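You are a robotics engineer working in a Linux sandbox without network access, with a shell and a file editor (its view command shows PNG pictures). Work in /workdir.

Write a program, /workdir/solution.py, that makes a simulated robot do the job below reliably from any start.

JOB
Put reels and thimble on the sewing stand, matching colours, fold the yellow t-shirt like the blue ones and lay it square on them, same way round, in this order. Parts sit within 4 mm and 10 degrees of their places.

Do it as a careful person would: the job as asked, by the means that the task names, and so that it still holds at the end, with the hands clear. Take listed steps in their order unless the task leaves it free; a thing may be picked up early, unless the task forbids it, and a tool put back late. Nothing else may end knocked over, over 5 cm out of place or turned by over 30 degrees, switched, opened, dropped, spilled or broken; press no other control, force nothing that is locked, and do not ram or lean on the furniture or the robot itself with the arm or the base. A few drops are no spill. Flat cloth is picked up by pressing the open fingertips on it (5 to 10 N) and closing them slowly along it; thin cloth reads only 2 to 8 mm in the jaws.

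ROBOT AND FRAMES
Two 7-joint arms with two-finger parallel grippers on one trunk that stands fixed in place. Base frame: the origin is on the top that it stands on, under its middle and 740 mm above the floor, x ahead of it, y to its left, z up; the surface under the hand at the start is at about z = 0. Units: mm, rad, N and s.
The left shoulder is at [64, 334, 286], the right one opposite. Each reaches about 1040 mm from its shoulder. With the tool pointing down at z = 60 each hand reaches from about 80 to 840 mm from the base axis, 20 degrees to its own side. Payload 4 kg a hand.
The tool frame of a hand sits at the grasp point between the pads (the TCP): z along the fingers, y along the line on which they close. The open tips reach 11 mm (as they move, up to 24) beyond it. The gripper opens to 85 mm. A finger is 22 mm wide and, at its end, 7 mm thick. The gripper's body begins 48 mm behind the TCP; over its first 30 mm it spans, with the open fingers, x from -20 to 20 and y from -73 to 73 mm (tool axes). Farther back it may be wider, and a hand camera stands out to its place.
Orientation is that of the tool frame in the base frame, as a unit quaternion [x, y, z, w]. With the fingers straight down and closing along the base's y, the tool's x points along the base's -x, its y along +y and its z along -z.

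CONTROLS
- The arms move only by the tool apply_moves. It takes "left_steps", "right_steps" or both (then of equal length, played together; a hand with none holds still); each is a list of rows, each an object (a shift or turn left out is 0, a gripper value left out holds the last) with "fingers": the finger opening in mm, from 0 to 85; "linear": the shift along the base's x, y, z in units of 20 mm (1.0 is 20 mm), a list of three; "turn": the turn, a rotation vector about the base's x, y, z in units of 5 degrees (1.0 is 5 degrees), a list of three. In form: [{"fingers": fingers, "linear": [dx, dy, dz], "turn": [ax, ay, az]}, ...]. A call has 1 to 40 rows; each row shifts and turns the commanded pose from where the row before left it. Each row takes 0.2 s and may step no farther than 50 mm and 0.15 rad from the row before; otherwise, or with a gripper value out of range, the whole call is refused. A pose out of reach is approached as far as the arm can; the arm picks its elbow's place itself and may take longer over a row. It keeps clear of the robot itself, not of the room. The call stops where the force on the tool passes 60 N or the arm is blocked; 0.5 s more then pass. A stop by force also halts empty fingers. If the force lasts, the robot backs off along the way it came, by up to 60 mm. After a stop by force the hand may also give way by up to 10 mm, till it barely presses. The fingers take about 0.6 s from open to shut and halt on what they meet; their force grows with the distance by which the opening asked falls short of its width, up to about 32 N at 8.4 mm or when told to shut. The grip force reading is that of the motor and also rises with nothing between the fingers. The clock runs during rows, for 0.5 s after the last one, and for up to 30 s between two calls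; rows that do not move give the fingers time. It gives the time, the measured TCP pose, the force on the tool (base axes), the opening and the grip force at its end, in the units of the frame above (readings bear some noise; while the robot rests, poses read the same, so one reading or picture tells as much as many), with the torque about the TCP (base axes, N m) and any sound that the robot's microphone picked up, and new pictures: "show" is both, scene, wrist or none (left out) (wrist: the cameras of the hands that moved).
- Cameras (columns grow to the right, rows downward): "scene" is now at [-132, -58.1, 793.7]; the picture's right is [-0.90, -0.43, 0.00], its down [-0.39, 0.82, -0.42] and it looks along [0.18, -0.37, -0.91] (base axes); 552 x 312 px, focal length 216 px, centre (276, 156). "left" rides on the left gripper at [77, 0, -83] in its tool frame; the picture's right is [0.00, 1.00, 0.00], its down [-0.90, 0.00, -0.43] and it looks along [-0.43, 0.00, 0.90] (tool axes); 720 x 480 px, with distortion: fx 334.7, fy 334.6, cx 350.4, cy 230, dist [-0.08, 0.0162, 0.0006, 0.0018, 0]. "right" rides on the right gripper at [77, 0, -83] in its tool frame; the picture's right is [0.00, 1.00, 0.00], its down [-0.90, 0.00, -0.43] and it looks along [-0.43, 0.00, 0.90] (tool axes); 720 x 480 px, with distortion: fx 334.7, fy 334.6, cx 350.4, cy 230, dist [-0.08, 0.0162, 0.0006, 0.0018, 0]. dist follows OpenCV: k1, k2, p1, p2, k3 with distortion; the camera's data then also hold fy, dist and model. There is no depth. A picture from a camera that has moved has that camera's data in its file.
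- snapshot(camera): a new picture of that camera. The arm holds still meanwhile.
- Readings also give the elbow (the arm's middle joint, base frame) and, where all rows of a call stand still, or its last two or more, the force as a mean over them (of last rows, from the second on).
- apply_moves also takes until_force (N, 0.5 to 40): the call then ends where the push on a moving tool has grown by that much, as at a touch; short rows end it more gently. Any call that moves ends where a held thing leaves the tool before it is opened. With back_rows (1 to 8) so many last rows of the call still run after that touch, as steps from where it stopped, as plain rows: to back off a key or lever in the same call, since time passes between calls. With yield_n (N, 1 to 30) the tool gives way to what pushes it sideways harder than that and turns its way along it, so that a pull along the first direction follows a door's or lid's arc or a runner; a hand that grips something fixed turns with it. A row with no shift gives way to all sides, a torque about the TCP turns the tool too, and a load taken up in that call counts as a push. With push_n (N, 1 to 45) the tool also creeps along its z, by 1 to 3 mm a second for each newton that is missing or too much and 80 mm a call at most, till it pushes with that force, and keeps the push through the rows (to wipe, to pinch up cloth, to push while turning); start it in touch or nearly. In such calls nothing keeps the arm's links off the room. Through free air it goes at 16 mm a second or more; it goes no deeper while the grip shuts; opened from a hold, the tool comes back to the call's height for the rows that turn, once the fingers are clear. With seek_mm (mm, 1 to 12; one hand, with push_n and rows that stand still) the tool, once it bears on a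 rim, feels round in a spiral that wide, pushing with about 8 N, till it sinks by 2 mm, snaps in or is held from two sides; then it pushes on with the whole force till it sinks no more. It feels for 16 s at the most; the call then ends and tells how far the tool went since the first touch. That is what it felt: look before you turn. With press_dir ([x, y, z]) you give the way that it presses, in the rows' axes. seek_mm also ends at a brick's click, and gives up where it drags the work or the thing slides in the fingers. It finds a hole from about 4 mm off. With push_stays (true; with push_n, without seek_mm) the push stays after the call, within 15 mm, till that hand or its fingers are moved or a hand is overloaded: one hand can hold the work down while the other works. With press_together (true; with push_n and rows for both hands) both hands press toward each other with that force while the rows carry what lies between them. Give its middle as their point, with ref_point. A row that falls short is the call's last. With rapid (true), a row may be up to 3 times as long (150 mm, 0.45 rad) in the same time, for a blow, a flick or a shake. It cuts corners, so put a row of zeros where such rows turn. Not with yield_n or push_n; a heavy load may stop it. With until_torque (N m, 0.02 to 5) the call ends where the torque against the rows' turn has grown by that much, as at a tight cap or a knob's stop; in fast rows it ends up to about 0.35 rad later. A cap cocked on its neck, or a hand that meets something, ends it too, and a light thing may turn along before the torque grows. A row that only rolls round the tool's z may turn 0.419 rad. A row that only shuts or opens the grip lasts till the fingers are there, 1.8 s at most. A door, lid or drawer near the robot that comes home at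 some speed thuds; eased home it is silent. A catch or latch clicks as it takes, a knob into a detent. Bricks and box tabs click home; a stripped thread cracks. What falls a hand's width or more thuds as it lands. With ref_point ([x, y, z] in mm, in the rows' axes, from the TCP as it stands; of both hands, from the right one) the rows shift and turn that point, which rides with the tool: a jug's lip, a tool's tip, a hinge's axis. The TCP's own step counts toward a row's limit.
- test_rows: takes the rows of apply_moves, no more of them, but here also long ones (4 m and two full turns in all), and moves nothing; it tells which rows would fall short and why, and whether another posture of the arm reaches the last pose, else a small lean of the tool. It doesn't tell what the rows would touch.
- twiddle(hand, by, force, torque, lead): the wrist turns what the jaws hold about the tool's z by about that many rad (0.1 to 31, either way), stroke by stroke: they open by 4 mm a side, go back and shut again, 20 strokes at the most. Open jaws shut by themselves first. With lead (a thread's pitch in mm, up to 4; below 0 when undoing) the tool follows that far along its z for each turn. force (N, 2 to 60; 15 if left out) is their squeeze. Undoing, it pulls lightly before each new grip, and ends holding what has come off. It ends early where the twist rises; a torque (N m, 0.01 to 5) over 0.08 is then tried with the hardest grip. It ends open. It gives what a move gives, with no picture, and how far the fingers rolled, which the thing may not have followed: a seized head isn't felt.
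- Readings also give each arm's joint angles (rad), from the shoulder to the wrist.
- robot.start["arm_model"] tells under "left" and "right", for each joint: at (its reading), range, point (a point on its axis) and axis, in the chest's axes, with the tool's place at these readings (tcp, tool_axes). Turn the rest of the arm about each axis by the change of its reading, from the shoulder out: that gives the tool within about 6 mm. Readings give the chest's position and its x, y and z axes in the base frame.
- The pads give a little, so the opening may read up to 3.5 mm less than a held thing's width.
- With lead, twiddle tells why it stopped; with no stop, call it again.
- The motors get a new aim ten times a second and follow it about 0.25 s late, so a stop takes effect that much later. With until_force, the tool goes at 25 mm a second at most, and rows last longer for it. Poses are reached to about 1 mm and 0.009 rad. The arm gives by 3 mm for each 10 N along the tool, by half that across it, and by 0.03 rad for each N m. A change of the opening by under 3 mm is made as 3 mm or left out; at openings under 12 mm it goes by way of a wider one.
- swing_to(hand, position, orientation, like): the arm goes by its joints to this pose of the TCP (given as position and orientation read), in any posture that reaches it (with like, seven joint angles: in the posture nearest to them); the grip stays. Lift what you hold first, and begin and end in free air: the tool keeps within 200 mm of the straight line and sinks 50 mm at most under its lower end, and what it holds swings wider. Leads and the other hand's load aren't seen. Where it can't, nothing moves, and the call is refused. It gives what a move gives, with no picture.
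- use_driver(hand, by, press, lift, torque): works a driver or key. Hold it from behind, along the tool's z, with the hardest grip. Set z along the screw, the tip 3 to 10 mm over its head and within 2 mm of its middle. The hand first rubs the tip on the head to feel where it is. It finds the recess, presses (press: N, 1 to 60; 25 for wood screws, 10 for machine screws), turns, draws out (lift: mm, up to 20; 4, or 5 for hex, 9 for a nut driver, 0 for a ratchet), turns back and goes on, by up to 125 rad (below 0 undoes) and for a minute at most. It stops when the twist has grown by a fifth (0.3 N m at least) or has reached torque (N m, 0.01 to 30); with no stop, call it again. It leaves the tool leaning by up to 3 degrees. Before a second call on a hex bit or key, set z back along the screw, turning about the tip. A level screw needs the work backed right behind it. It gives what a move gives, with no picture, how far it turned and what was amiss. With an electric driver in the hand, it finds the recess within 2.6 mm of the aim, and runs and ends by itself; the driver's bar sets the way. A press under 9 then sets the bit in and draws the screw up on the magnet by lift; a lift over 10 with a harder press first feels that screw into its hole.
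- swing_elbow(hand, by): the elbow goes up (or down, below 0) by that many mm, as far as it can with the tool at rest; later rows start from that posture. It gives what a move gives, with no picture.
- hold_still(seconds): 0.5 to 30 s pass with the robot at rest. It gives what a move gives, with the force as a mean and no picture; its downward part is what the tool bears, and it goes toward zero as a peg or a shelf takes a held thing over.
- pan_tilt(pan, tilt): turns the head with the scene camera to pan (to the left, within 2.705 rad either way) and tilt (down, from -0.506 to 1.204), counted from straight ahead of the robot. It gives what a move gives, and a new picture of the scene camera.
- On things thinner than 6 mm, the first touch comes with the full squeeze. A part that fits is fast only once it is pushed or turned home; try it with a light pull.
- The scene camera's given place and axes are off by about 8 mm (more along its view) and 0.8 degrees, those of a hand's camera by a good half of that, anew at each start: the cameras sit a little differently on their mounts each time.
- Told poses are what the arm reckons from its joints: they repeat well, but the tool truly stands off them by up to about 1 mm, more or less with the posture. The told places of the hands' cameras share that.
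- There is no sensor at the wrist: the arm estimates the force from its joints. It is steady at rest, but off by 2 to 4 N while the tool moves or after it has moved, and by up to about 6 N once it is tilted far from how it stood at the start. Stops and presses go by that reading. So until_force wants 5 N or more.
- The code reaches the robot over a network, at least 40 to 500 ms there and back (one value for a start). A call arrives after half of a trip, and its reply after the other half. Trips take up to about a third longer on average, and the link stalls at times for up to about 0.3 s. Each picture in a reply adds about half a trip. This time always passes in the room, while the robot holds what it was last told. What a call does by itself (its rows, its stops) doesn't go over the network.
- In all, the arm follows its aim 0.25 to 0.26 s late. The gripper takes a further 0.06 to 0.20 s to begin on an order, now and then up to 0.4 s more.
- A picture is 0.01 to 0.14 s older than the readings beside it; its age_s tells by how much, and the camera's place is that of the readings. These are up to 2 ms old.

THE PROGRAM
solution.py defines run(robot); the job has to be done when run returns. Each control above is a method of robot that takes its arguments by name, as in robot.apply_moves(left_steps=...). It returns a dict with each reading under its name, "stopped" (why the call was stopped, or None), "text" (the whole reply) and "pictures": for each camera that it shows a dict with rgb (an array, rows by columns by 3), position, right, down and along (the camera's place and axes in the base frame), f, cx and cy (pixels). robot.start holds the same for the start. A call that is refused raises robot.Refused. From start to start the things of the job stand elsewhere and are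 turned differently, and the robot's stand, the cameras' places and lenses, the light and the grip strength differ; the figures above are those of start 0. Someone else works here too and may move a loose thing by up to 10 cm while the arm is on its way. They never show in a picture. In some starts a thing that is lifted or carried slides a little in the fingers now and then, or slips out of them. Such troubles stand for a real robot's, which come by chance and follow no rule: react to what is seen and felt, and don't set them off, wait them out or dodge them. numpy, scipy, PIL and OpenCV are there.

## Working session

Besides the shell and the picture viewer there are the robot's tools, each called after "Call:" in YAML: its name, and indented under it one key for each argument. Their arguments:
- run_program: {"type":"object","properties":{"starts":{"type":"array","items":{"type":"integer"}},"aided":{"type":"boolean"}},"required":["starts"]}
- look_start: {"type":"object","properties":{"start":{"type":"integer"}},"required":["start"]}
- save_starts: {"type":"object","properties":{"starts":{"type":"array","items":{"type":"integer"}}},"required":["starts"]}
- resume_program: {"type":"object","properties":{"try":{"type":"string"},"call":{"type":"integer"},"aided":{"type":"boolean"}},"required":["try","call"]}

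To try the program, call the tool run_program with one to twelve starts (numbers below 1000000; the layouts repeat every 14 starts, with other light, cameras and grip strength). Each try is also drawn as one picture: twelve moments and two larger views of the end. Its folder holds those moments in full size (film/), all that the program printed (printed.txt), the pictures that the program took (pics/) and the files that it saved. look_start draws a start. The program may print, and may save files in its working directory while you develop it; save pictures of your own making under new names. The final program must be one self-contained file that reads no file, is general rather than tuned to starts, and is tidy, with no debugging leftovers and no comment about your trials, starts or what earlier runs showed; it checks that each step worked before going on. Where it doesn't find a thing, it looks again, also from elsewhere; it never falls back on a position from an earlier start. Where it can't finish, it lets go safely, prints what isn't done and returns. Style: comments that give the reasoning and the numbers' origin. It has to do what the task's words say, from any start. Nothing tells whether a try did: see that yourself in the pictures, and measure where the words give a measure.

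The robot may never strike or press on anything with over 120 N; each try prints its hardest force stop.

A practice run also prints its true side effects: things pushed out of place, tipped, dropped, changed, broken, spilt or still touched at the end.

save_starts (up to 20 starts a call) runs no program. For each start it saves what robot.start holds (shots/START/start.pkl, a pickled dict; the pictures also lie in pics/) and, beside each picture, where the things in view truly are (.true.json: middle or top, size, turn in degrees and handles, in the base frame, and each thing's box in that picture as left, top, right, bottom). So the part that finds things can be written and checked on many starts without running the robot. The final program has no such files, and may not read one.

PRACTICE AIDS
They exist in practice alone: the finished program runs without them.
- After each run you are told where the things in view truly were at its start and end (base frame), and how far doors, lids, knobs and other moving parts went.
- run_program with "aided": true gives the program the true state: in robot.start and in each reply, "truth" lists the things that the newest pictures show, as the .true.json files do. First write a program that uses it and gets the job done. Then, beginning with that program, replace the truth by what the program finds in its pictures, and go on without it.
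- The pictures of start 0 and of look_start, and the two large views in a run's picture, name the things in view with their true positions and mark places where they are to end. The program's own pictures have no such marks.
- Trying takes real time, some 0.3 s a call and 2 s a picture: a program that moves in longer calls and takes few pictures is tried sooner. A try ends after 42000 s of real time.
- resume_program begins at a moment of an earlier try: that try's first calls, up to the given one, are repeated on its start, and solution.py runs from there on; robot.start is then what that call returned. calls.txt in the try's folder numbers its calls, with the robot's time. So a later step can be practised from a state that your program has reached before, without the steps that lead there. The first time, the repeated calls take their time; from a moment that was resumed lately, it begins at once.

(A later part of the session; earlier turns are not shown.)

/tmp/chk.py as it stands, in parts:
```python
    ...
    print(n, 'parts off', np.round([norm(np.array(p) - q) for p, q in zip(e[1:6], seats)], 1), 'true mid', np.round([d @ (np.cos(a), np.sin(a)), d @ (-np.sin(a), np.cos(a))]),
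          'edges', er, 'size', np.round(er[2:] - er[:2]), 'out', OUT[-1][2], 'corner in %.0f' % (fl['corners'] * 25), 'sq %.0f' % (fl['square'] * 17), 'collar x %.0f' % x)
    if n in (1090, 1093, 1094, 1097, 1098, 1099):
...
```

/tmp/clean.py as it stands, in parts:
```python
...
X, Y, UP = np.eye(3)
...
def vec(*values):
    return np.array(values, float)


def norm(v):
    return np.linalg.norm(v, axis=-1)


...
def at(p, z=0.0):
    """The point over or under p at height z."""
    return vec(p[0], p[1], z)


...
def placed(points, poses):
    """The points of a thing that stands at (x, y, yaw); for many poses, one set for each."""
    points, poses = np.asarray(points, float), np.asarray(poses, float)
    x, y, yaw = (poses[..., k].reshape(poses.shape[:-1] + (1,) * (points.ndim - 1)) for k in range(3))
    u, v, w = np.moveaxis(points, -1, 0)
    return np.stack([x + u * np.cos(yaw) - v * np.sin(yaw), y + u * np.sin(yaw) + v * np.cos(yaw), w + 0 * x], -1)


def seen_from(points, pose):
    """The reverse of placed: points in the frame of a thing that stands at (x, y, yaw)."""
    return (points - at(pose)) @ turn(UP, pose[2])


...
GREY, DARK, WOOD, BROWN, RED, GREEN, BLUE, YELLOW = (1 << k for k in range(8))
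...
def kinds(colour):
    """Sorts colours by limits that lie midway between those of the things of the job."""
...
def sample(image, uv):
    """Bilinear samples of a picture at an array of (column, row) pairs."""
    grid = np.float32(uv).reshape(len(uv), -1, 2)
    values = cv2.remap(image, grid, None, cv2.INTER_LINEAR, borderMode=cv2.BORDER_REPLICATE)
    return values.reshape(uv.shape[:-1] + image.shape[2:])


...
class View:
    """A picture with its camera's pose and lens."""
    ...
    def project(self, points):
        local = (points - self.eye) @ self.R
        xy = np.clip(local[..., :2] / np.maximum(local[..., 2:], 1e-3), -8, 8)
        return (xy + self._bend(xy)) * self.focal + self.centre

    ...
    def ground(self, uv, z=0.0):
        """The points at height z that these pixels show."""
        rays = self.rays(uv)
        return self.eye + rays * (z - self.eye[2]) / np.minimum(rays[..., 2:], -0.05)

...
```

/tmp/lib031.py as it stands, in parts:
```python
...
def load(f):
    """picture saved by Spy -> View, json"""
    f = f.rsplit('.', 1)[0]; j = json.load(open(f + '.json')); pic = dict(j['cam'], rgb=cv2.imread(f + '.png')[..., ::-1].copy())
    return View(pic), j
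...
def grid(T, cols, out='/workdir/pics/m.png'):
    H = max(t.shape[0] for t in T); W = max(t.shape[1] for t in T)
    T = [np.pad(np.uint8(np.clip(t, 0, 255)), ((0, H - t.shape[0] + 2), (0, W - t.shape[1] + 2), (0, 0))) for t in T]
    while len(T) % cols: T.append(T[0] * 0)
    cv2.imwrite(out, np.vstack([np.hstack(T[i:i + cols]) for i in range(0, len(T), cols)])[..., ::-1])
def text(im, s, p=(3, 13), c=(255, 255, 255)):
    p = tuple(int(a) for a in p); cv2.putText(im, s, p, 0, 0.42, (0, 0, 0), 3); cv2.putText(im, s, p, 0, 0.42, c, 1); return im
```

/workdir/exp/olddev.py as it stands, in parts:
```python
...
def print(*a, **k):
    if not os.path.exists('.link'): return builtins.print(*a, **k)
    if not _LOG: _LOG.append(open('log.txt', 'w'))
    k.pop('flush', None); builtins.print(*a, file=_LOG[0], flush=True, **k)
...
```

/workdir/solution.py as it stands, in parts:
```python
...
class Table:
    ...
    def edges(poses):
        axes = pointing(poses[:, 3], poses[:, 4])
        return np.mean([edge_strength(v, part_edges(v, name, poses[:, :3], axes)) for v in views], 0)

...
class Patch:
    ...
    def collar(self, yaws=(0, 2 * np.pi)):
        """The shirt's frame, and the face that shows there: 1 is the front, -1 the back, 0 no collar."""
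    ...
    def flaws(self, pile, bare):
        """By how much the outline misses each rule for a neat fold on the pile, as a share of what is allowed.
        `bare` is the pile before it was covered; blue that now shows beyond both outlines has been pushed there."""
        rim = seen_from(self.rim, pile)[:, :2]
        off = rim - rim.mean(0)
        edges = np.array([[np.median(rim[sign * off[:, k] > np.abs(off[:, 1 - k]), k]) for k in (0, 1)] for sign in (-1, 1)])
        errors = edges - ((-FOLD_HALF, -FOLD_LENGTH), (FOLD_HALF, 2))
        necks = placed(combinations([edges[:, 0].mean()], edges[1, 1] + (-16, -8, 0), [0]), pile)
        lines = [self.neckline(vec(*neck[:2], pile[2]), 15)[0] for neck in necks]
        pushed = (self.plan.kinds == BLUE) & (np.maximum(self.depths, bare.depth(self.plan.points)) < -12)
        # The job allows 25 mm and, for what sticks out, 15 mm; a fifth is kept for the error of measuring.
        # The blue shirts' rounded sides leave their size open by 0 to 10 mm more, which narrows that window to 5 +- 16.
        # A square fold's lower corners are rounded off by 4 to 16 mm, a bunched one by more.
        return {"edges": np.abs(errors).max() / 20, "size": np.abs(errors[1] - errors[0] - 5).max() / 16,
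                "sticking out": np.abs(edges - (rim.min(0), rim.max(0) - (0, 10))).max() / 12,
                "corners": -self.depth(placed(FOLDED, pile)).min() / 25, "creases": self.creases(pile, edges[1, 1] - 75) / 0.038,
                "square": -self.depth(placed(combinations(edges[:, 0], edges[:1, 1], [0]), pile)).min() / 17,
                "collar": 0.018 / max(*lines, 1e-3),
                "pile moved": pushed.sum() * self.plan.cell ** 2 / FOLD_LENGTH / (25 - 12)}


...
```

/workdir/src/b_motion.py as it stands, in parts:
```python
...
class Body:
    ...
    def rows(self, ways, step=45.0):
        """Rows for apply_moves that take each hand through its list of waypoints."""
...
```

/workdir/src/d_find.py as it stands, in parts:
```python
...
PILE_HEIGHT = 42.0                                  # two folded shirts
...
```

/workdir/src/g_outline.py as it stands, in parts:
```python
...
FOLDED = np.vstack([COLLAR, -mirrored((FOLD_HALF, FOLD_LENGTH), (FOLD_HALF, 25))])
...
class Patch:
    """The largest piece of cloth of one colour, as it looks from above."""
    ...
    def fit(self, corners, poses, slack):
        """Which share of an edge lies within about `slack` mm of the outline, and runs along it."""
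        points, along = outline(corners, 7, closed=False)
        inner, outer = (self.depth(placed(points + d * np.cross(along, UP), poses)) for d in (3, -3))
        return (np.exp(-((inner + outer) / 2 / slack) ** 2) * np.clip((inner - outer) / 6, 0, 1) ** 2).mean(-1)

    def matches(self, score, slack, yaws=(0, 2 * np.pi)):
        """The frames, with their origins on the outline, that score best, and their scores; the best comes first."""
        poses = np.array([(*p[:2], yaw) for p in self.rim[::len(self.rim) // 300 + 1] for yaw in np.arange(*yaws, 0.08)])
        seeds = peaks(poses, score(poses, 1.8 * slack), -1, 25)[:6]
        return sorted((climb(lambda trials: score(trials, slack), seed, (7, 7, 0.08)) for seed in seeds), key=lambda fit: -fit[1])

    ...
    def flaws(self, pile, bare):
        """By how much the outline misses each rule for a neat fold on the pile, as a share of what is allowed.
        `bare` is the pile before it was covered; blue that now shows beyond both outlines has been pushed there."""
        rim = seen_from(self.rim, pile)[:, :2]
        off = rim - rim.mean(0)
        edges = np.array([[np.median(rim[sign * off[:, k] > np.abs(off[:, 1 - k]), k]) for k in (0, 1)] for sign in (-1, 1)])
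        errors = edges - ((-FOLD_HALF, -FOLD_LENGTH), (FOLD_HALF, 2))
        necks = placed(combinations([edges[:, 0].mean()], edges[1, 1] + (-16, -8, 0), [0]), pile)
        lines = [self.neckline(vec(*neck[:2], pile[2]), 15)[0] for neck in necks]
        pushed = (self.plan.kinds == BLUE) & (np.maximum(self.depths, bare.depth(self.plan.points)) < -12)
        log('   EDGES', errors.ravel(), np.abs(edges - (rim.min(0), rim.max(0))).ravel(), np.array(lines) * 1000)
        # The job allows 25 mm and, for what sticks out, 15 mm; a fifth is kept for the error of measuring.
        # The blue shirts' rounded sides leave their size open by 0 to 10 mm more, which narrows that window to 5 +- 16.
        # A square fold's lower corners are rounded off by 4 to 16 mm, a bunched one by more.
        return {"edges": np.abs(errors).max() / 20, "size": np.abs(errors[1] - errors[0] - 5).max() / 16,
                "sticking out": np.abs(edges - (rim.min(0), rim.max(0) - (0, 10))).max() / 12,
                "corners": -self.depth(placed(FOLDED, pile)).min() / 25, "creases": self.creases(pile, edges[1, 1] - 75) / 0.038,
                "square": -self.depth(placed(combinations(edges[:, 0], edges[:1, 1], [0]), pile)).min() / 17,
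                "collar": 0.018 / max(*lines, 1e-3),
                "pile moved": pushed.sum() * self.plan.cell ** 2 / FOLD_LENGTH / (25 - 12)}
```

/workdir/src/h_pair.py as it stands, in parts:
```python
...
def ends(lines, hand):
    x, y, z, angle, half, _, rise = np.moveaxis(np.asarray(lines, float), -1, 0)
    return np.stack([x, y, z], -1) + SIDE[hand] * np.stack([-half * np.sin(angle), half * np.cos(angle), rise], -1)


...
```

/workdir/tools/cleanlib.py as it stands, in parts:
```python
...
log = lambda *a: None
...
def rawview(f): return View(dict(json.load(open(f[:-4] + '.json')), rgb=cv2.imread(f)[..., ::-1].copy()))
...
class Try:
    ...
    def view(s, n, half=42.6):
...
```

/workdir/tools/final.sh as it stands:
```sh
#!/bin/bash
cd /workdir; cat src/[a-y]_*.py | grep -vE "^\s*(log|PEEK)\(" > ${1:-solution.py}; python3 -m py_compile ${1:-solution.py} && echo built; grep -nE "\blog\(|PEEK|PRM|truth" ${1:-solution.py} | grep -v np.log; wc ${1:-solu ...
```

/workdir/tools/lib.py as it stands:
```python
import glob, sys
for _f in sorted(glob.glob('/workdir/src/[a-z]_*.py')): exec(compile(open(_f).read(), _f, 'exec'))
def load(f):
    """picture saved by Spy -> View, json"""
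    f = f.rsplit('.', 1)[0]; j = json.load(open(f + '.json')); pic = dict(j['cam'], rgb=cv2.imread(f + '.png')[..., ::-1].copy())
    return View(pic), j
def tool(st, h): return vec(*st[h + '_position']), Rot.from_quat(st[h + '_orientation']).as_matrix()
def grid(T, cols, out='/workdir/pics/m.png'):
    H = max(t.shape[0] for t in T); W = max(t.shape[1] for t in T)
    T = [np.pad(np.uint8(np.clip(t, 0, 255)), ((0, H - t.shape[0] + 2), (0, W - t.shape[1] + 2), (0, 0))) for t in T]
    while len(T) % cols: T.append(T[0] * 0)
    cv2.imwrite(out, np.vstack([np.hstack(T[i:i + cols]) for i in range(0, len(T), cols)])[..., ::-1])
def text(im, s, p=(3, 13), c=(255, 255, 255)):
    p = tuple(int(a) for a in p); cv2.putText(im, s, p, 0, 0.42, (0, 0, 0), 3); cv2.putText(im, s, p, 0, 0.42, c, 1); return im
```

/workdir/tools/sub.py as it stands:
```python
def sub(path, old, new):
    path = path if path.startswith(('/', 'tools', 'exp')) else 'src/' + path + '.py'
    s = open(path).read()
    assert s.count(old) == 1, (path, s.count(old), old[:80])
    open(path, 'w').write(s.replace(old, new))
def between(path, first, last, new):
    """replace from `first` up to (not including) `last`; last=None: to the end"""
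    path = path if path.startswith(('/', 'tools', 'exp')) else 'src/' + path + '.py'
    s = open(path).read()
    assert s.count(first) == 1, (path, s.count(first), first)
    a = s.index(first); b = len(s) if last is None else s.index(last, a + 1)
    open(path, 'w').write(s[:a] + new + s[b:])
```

View /workdir/pics/m.png

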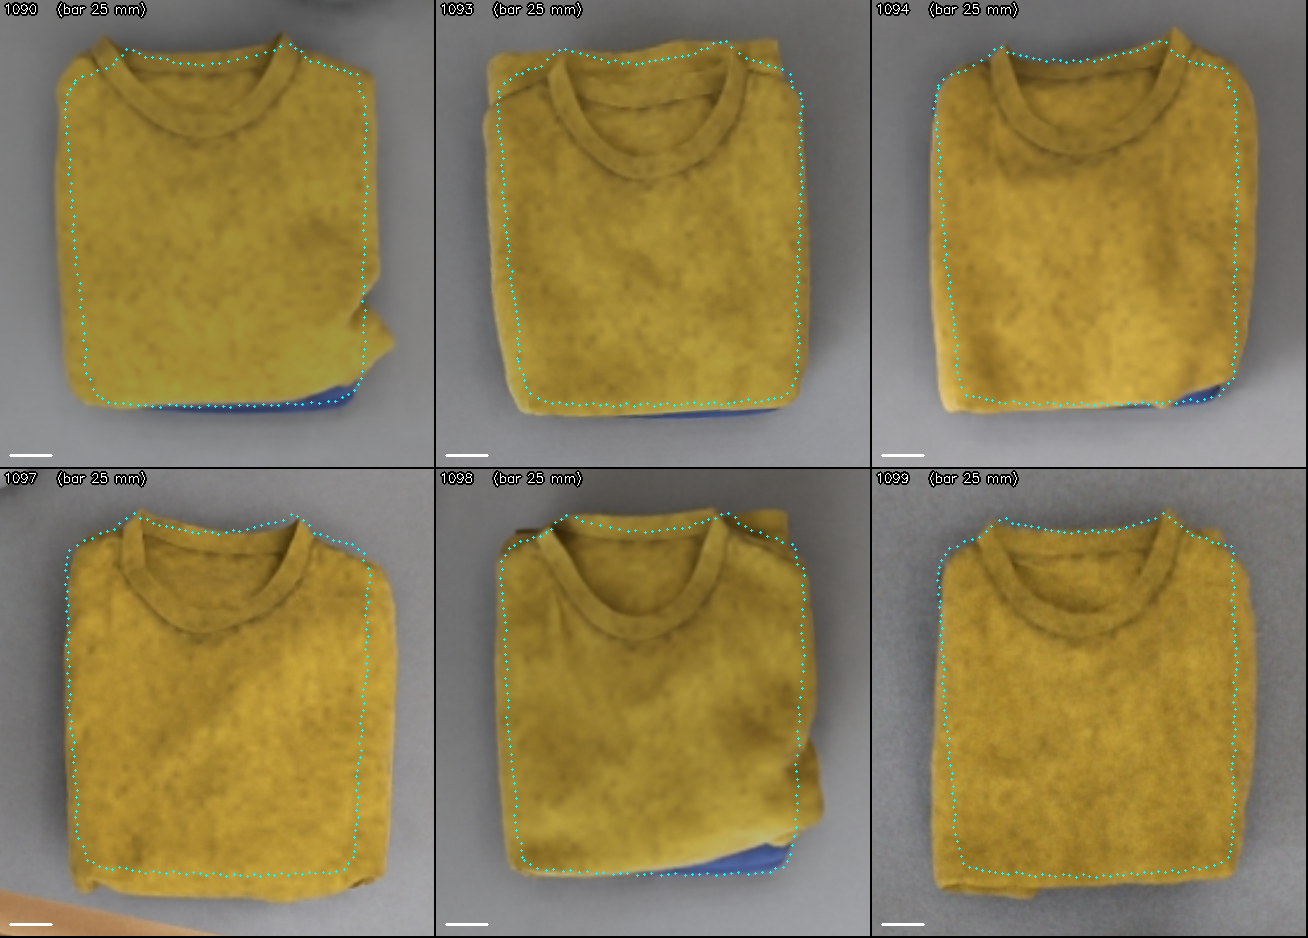

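View /workdir/runs/039_start1098/film.png

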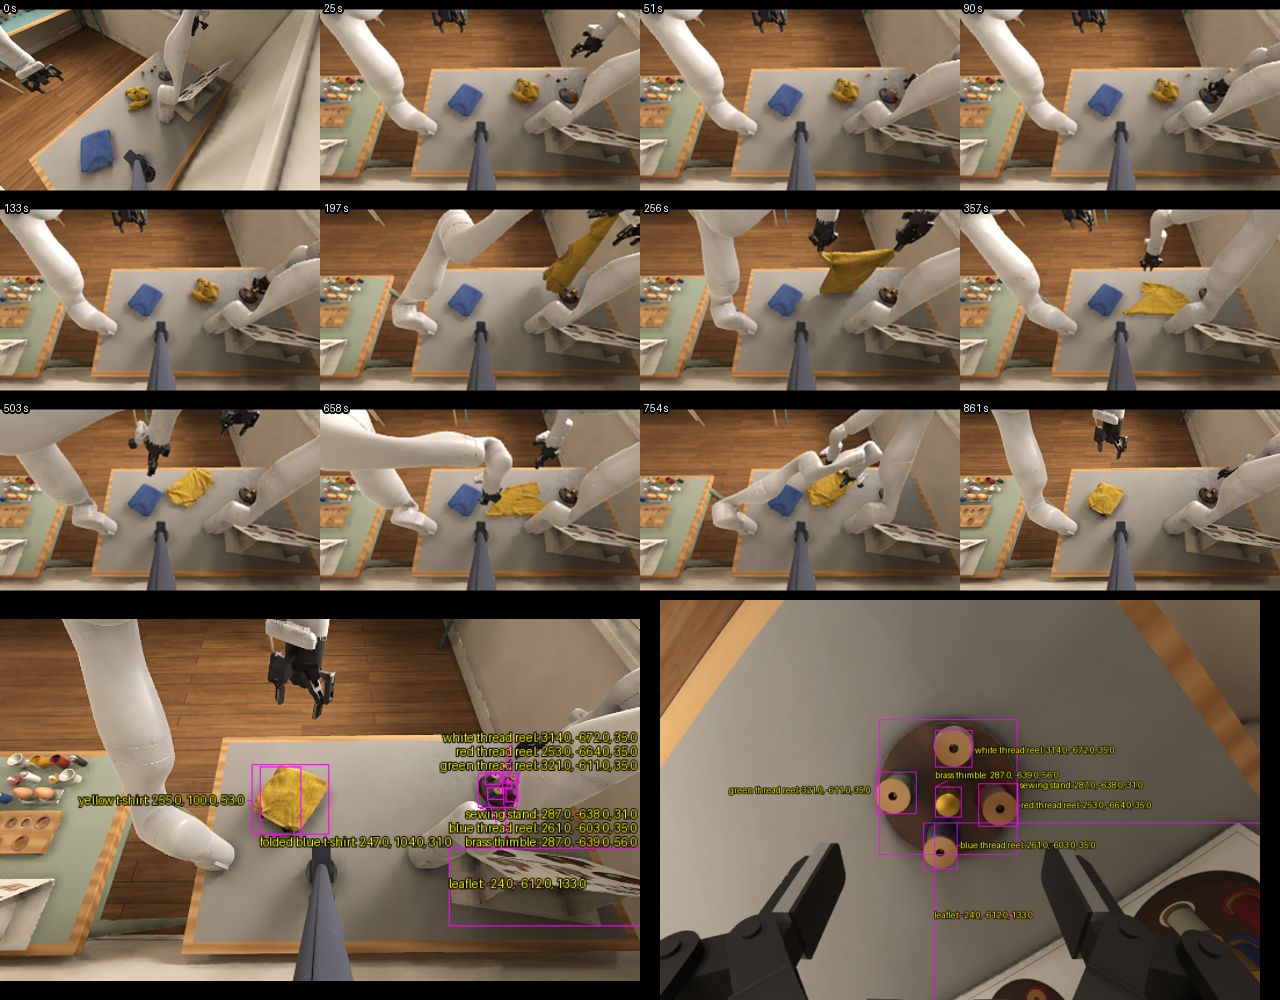

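```bash
cd /workdir; cat > /tmp/order.py <<'EOF'
exec(open('/workdir/tools/cleanlib.py').read())
S = {1088:(2,-160),1089:(49,-579),1090:(170,-626),1091:(124,-625),1092:(77,-671),1093:(282,-581),1094:(153,-624),1095:(186,-593),1096:(262,-586),1097:(55,-157),1098:(287,-638),1099:(205,708)}
T = []
for n, s in S.items():
    s = vec(*s, 16); rows = []; checks = []
    for f in sorted(glob.glob(f'/workdir/runs/039_start{n}/pics/*.png')):
        if 'scene' in f: continue
        j = json.load(open(f[:-4] + '.json')); p = vec(*j['position']); d = norm(p - s); k = f.split('/')[-1][:3]
        kind = 'C' if abs(d - 260) < 22 and norm(at(p - s)) < 110 else 'i' if norm(at(p - s)) < 150 and p[2] < 235 and p[2] > 165 else 'p' if p[2] < 200 else 'l' if p[2] < 330 else '.'
        rows.append(kind)
        if kind == 'C': checks.append(f)
    print(n, ''.join(rows))
    for f in (checks[0], checks[-1]):
        v = rawview(f); u, w = np.int_(v.project(s + 20 * UP)); im = np.pad(v.rgb, ((110, 110), (110, 110), (0, 0)))[w + 5:w + 215, u + 5:u + 215].copy()
        T.append(text(np.uint8(im), f'{n} pic ' + f.split('/')[-1][:3]))
grid(T, 6, '/workdir/pics/order.png')
EOF
cat > /tmp/notch.py <<'EOF'
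exec(open('/workdir/tools/cleanlib.py').read())
S = []
for l, vd, pile in pickle.load(open('/tmp/ends.pkl', 'rb')):
    v = View.__new__(View); v.__dict__ = vd; S.append((l, v, pile))
P9 = {'039': {1088:('270_left','310_left'),1089:('234_left','275_left'),1090:('193_left','227_left'),1091:('220_right','251_right'),1092:('364_left','399_left'),1093:('323_left','355_left'),1094:('449_left','481_left'),1095:('223_right','255_right'),1096:('185_right','218_right'),1097:('257_left','298_left'),1098:('212_left','326_left'),1099:('196_right','233_left')},
      '035': {1080: ('151_left', '186_left')}}
for run, Q in P9.items():
  for n, pr in Q.items():
    t = Try(f'{run}_start{n}'); b, v = (t.view(x) for x in pr)
    k = b.kinds[60:330, 170:550]; c = b.ground(np.argwhere(k == BLUE).mean(0)[::-1] + (170, 60), 38)
    B = Patch([b], c, BLUE, PILE_HEIGHT - 4); S.append((f'{run}:{n}', v, B.matches(lambda *t: B.fit(FOLDED, *t), 4)[0][0]))
R = []
for l, v, pile in S:
    try: P = Patch([v], placed((0, -100, 0), pile), YELLOW, PILE_HEIGHT + 14)
    except Trouble: continue
    fl = P.flaws(pile, P); fl.pop('pile moved')
    rim = np.float32(seen_from(P.rim, pile)[:, :2]); hull = cv2.convexHull(rim)
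    notch = max(cv2.pointPolygonTest(hull, tuple(map(float, p)), True) for p in rim[rim[:, 1] < -75])
    pts = placed(np.dstack([*np.meshgrid(np.arange(-120, 121, 1.55), np.arange(35, -235, -1.55))] + [np.full((175, 156), 56)]), pile)
    im = np.uint8(np.clip(sample(v.rgb * (140 / np.median(v.rgb[np.abs(v.colour).max(2) < .1], 0)).astype(np.float32), v.project(pts)), 0, 255)).copy()
    text(im, l); text(im, f'n{notch:.1f} f{max(fl.values()):.2f}', (3, 171))
    if max(fl.values()) < 1.35: R.append((notch, im))
R.sort(key=lambda r: -r[0]); print(len(R), np.round([r[0] for r in R], 1)); grid([r[1] for r in R[:24]], 8)
EOF
python3 /tmp/notch.py > /tmp/notch.txt 2>&1 & python3 /tmp/order.py; wait; cat /tmp/notch.txt
```

```text
1088 ........lllpCllpipipipipiC.....llll..........llll........p.......C
1089 ........llpipipipipiC...llll....p......pll..ll..p......p..p......p...C
1090 ........lllpipipipipiC...llll....ll......l.....C
1091 ........llllpipipipipiC...llll....ll....llll..ll.........C
1092 ........lllpipipipipClCipplllpiC...llll..ll....llll....ll...........llll.........C
1093 ........lllpipipipipiC...lllC..ll..ll..ll..lC......l.......lCll.......C
1094 ........llpipipipipiC...llll......ll..........llll.............llll..........llll....llll..ll...........C
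1095 ........llpipipipipiC...llll....llll....ll......l.....C
1096 ........llpipipipipiC...llll....ll...........C
1097 ........lllpipipipipiC....llll....ll....ll....ll....ll........p......C
1098 ........llpipipipipiC...llll......llll..ll..........llll.........C
1099 ........lCCpipipipippC....llll....ll..........C
68 [16.1 15.7 15.2 14.  13.8 13.4 13.4 12.4 12.  12.  10.3  8.7  8.7  8.6  8.5  8.1  7.9  7.9  7.5  7.3  7.3  6.9  6.9  6.6  6.4  6.4  6.3  6.3  6.   6.   6.
  6.   5.9  5.8  5.5  5.3  5.3  5.1  4.9  4.7  4.6  4.1  4.   4.   3.9  3.9  3.9  3.8  3.8  3.7  3.6  3.6  3.5  3.4  3.4  3.3  3.3  3.1  3.1  3.1  3.   2.9
  2.8  2.8  2.6  2.6  2.4  2.3]
```

View /workdir/pics/order.png

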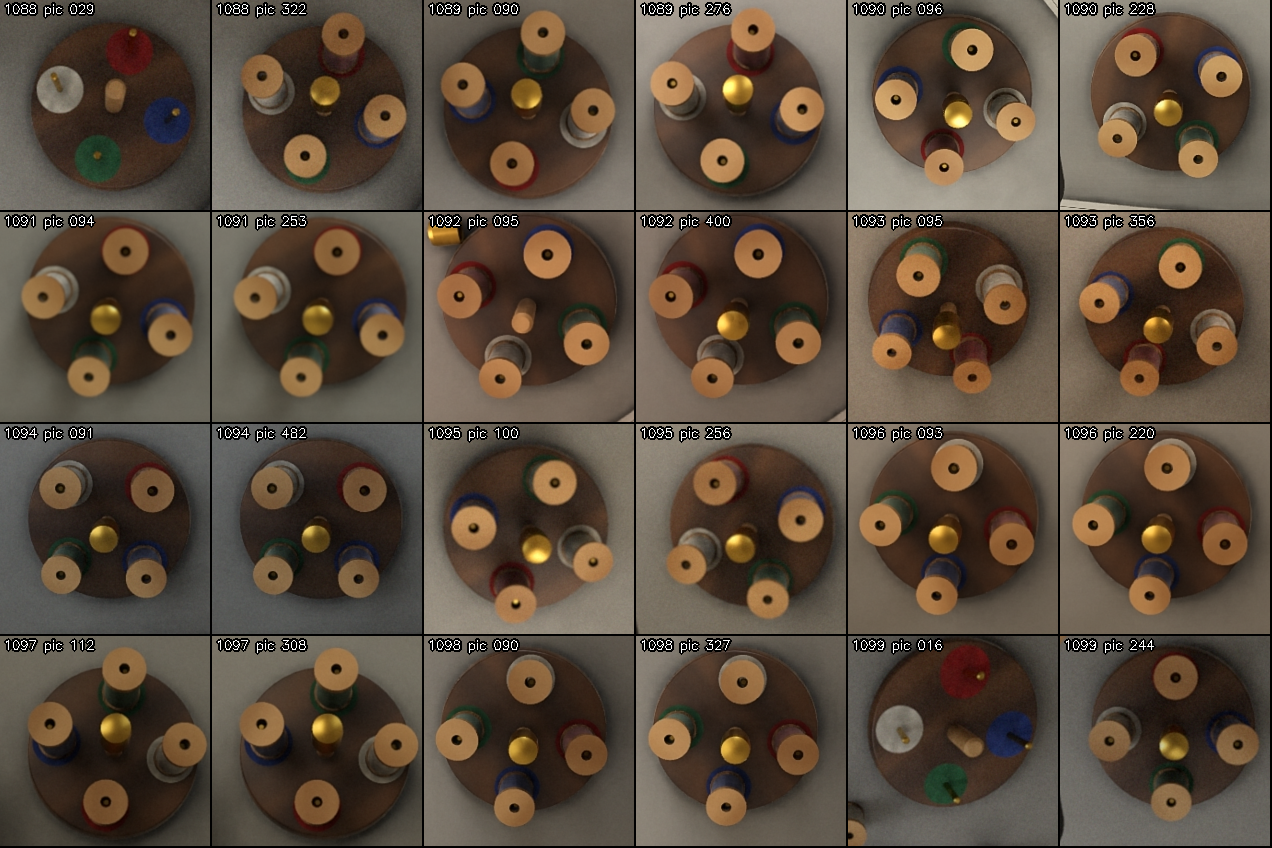

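View /workdir/pics/m.png

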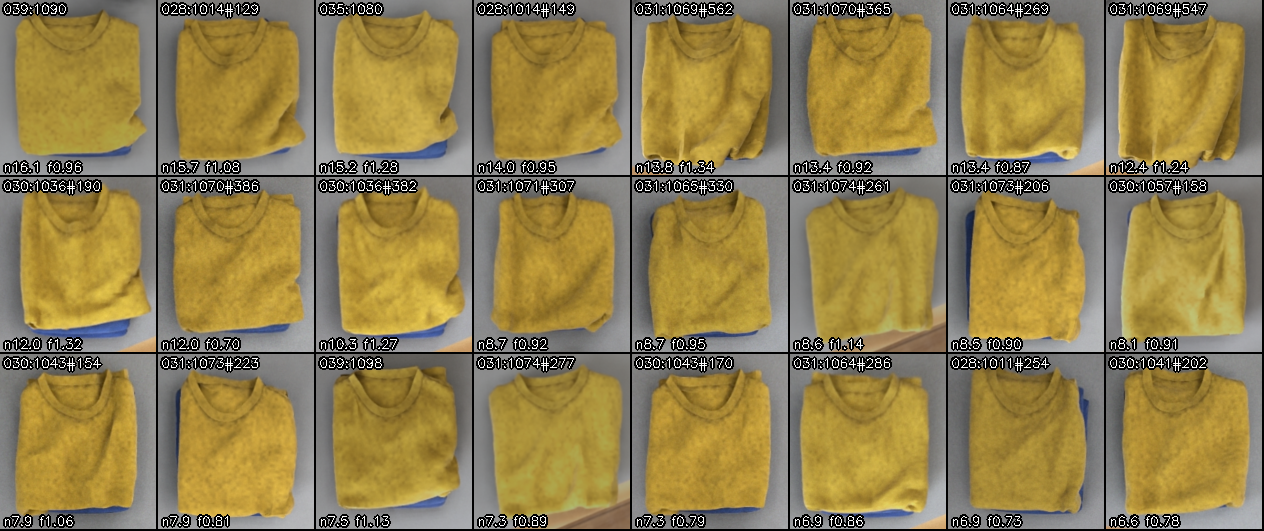

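```bash
cd /workdir; cat > /tmp/ed.py <<'EOF'
exec(open('/workdir/tools/sub.py').read())
sub('g_outline', '''        log('   EDGES',''', '''        hull = cv2.convexHull(np.float32(rim))
        notches = [cv2.pointPolygonTest(hull, (x, y), True) for x, y in rim.tolist() if y < edges[1, 1] - 75]
        log('   EDGES',''')
sub('g_outline', '''        # A square fold's lower corners are rounded off by 4 to 16 mm, a bunched one by more.
''', '''        # A square fold has its lower corners rounded off by up to 16 mm, and edges that cave in by up to 9 mm under the collar.
''')
sub('g_outline', '''pile)).min() / 17,
                "collar": 0.018''', '''pile)).min() / 16,
                "tucks": max(notches, default=0) / 9, "collar": 0.018''')
EOF
python3 /tmp/ed.py; tools/final.sh; diff solution.py old/solution_038.py; sed -i "s/'collar x %.0f' % x)/'collar x %.0f' % x, 'tuck %.1f' % (fl['tucks'] * 9), 'WORST', max(fl, key=fl.get), '%.2f' % max(fl.values()))/" /tmp/chk.py; python3 /tmp/chk.py | sed 's/parts off.*corner in/corner in/'; python3 -c "import solution; print(solution.run)"; grep -nEi "trial [0-9]|start [0-9]|earlier run|open\(|imwrite|pickle" solution.py; awk 'length > 135' solution.py | wc -l; cp -r src old/src_040; cp solution.py old/solution_040.py
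```

```text
built
569:        # Colours are kept as log(R/G), log(G/B) and log brightness, each taken
  2240  15883 122508 solution.py
1611,1612d1610
<         hull = cv2.convexHull(np.float32(rim))
<         notches = [cv2.pointPolygonTest(hull, (x, y), True) for x, y in rim.tolist() if y < edges[1, 1] - 75]
1615c1613
<         # A square fold has its lower corners rounded off by up to 16 mm, and edges that cave in by up to 9 mm under the collar.
---
>         # A square fold's lower corners are rounded off by 4 to 16 mm, a bunched one by more.
1619,1620c1617,1618
<                 "square": -self.depth(placed(combinations(edges[:, 0], edges[:1, 1], [0]), pile)).min() / 16,
<                 "tucks": max(notches, default=0) / 9, "collar": 0.018 / max(*lines, 1e-3),
---
>                 "square": -self.depth(placed(combinations(edges[:, 0], edges[:1, 1], [0]), pile)).min() / 17,
>                 "collar": 0.018 / max(*lines, 1e-3),
1088 corner in 7 sq 9 collar x 12 tuck 3.2 WORST creases 0.51
1089 corner in 9 sq 9 collar x -9 tuck 2.5 WORST square 0.53
1090 corner in 15 sq 17 collar x -12 tuck 17.2 WORST tucks 1.91
1091 corner in 8 sq 7 collar x 4 tuck 3.7 WORST creases 0.68
1092 corner in 17 sq 8 collar x -6 tuck 2.8 WORST edges 0.89
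1093 corner in 6 sq 15 collar x -2 tuck 2.6 WORST square 0.87
1094 corner in 15 sq 22 collar x -6 tuck 3.9 WORST square 1.27
1095 corner in 10 sq 10 collar x -6 tuck 3.6 WORST square 0.61
1096 corner in 9 sq 10 collar x -2 tuck 3.6 WORST square 0.58
1097 corner in 4 sq 12 collar x -4 tuck 5.4 WORST square 0.72
1098 corner in 18 sq 19 collar x -10 tuck 7.8 WORST square 1.11
1099 corner in 7 sq 13 collar x -9 tuck 5.4 WORST square 0.78
<function run at 0x7fa640d24540>
2
```

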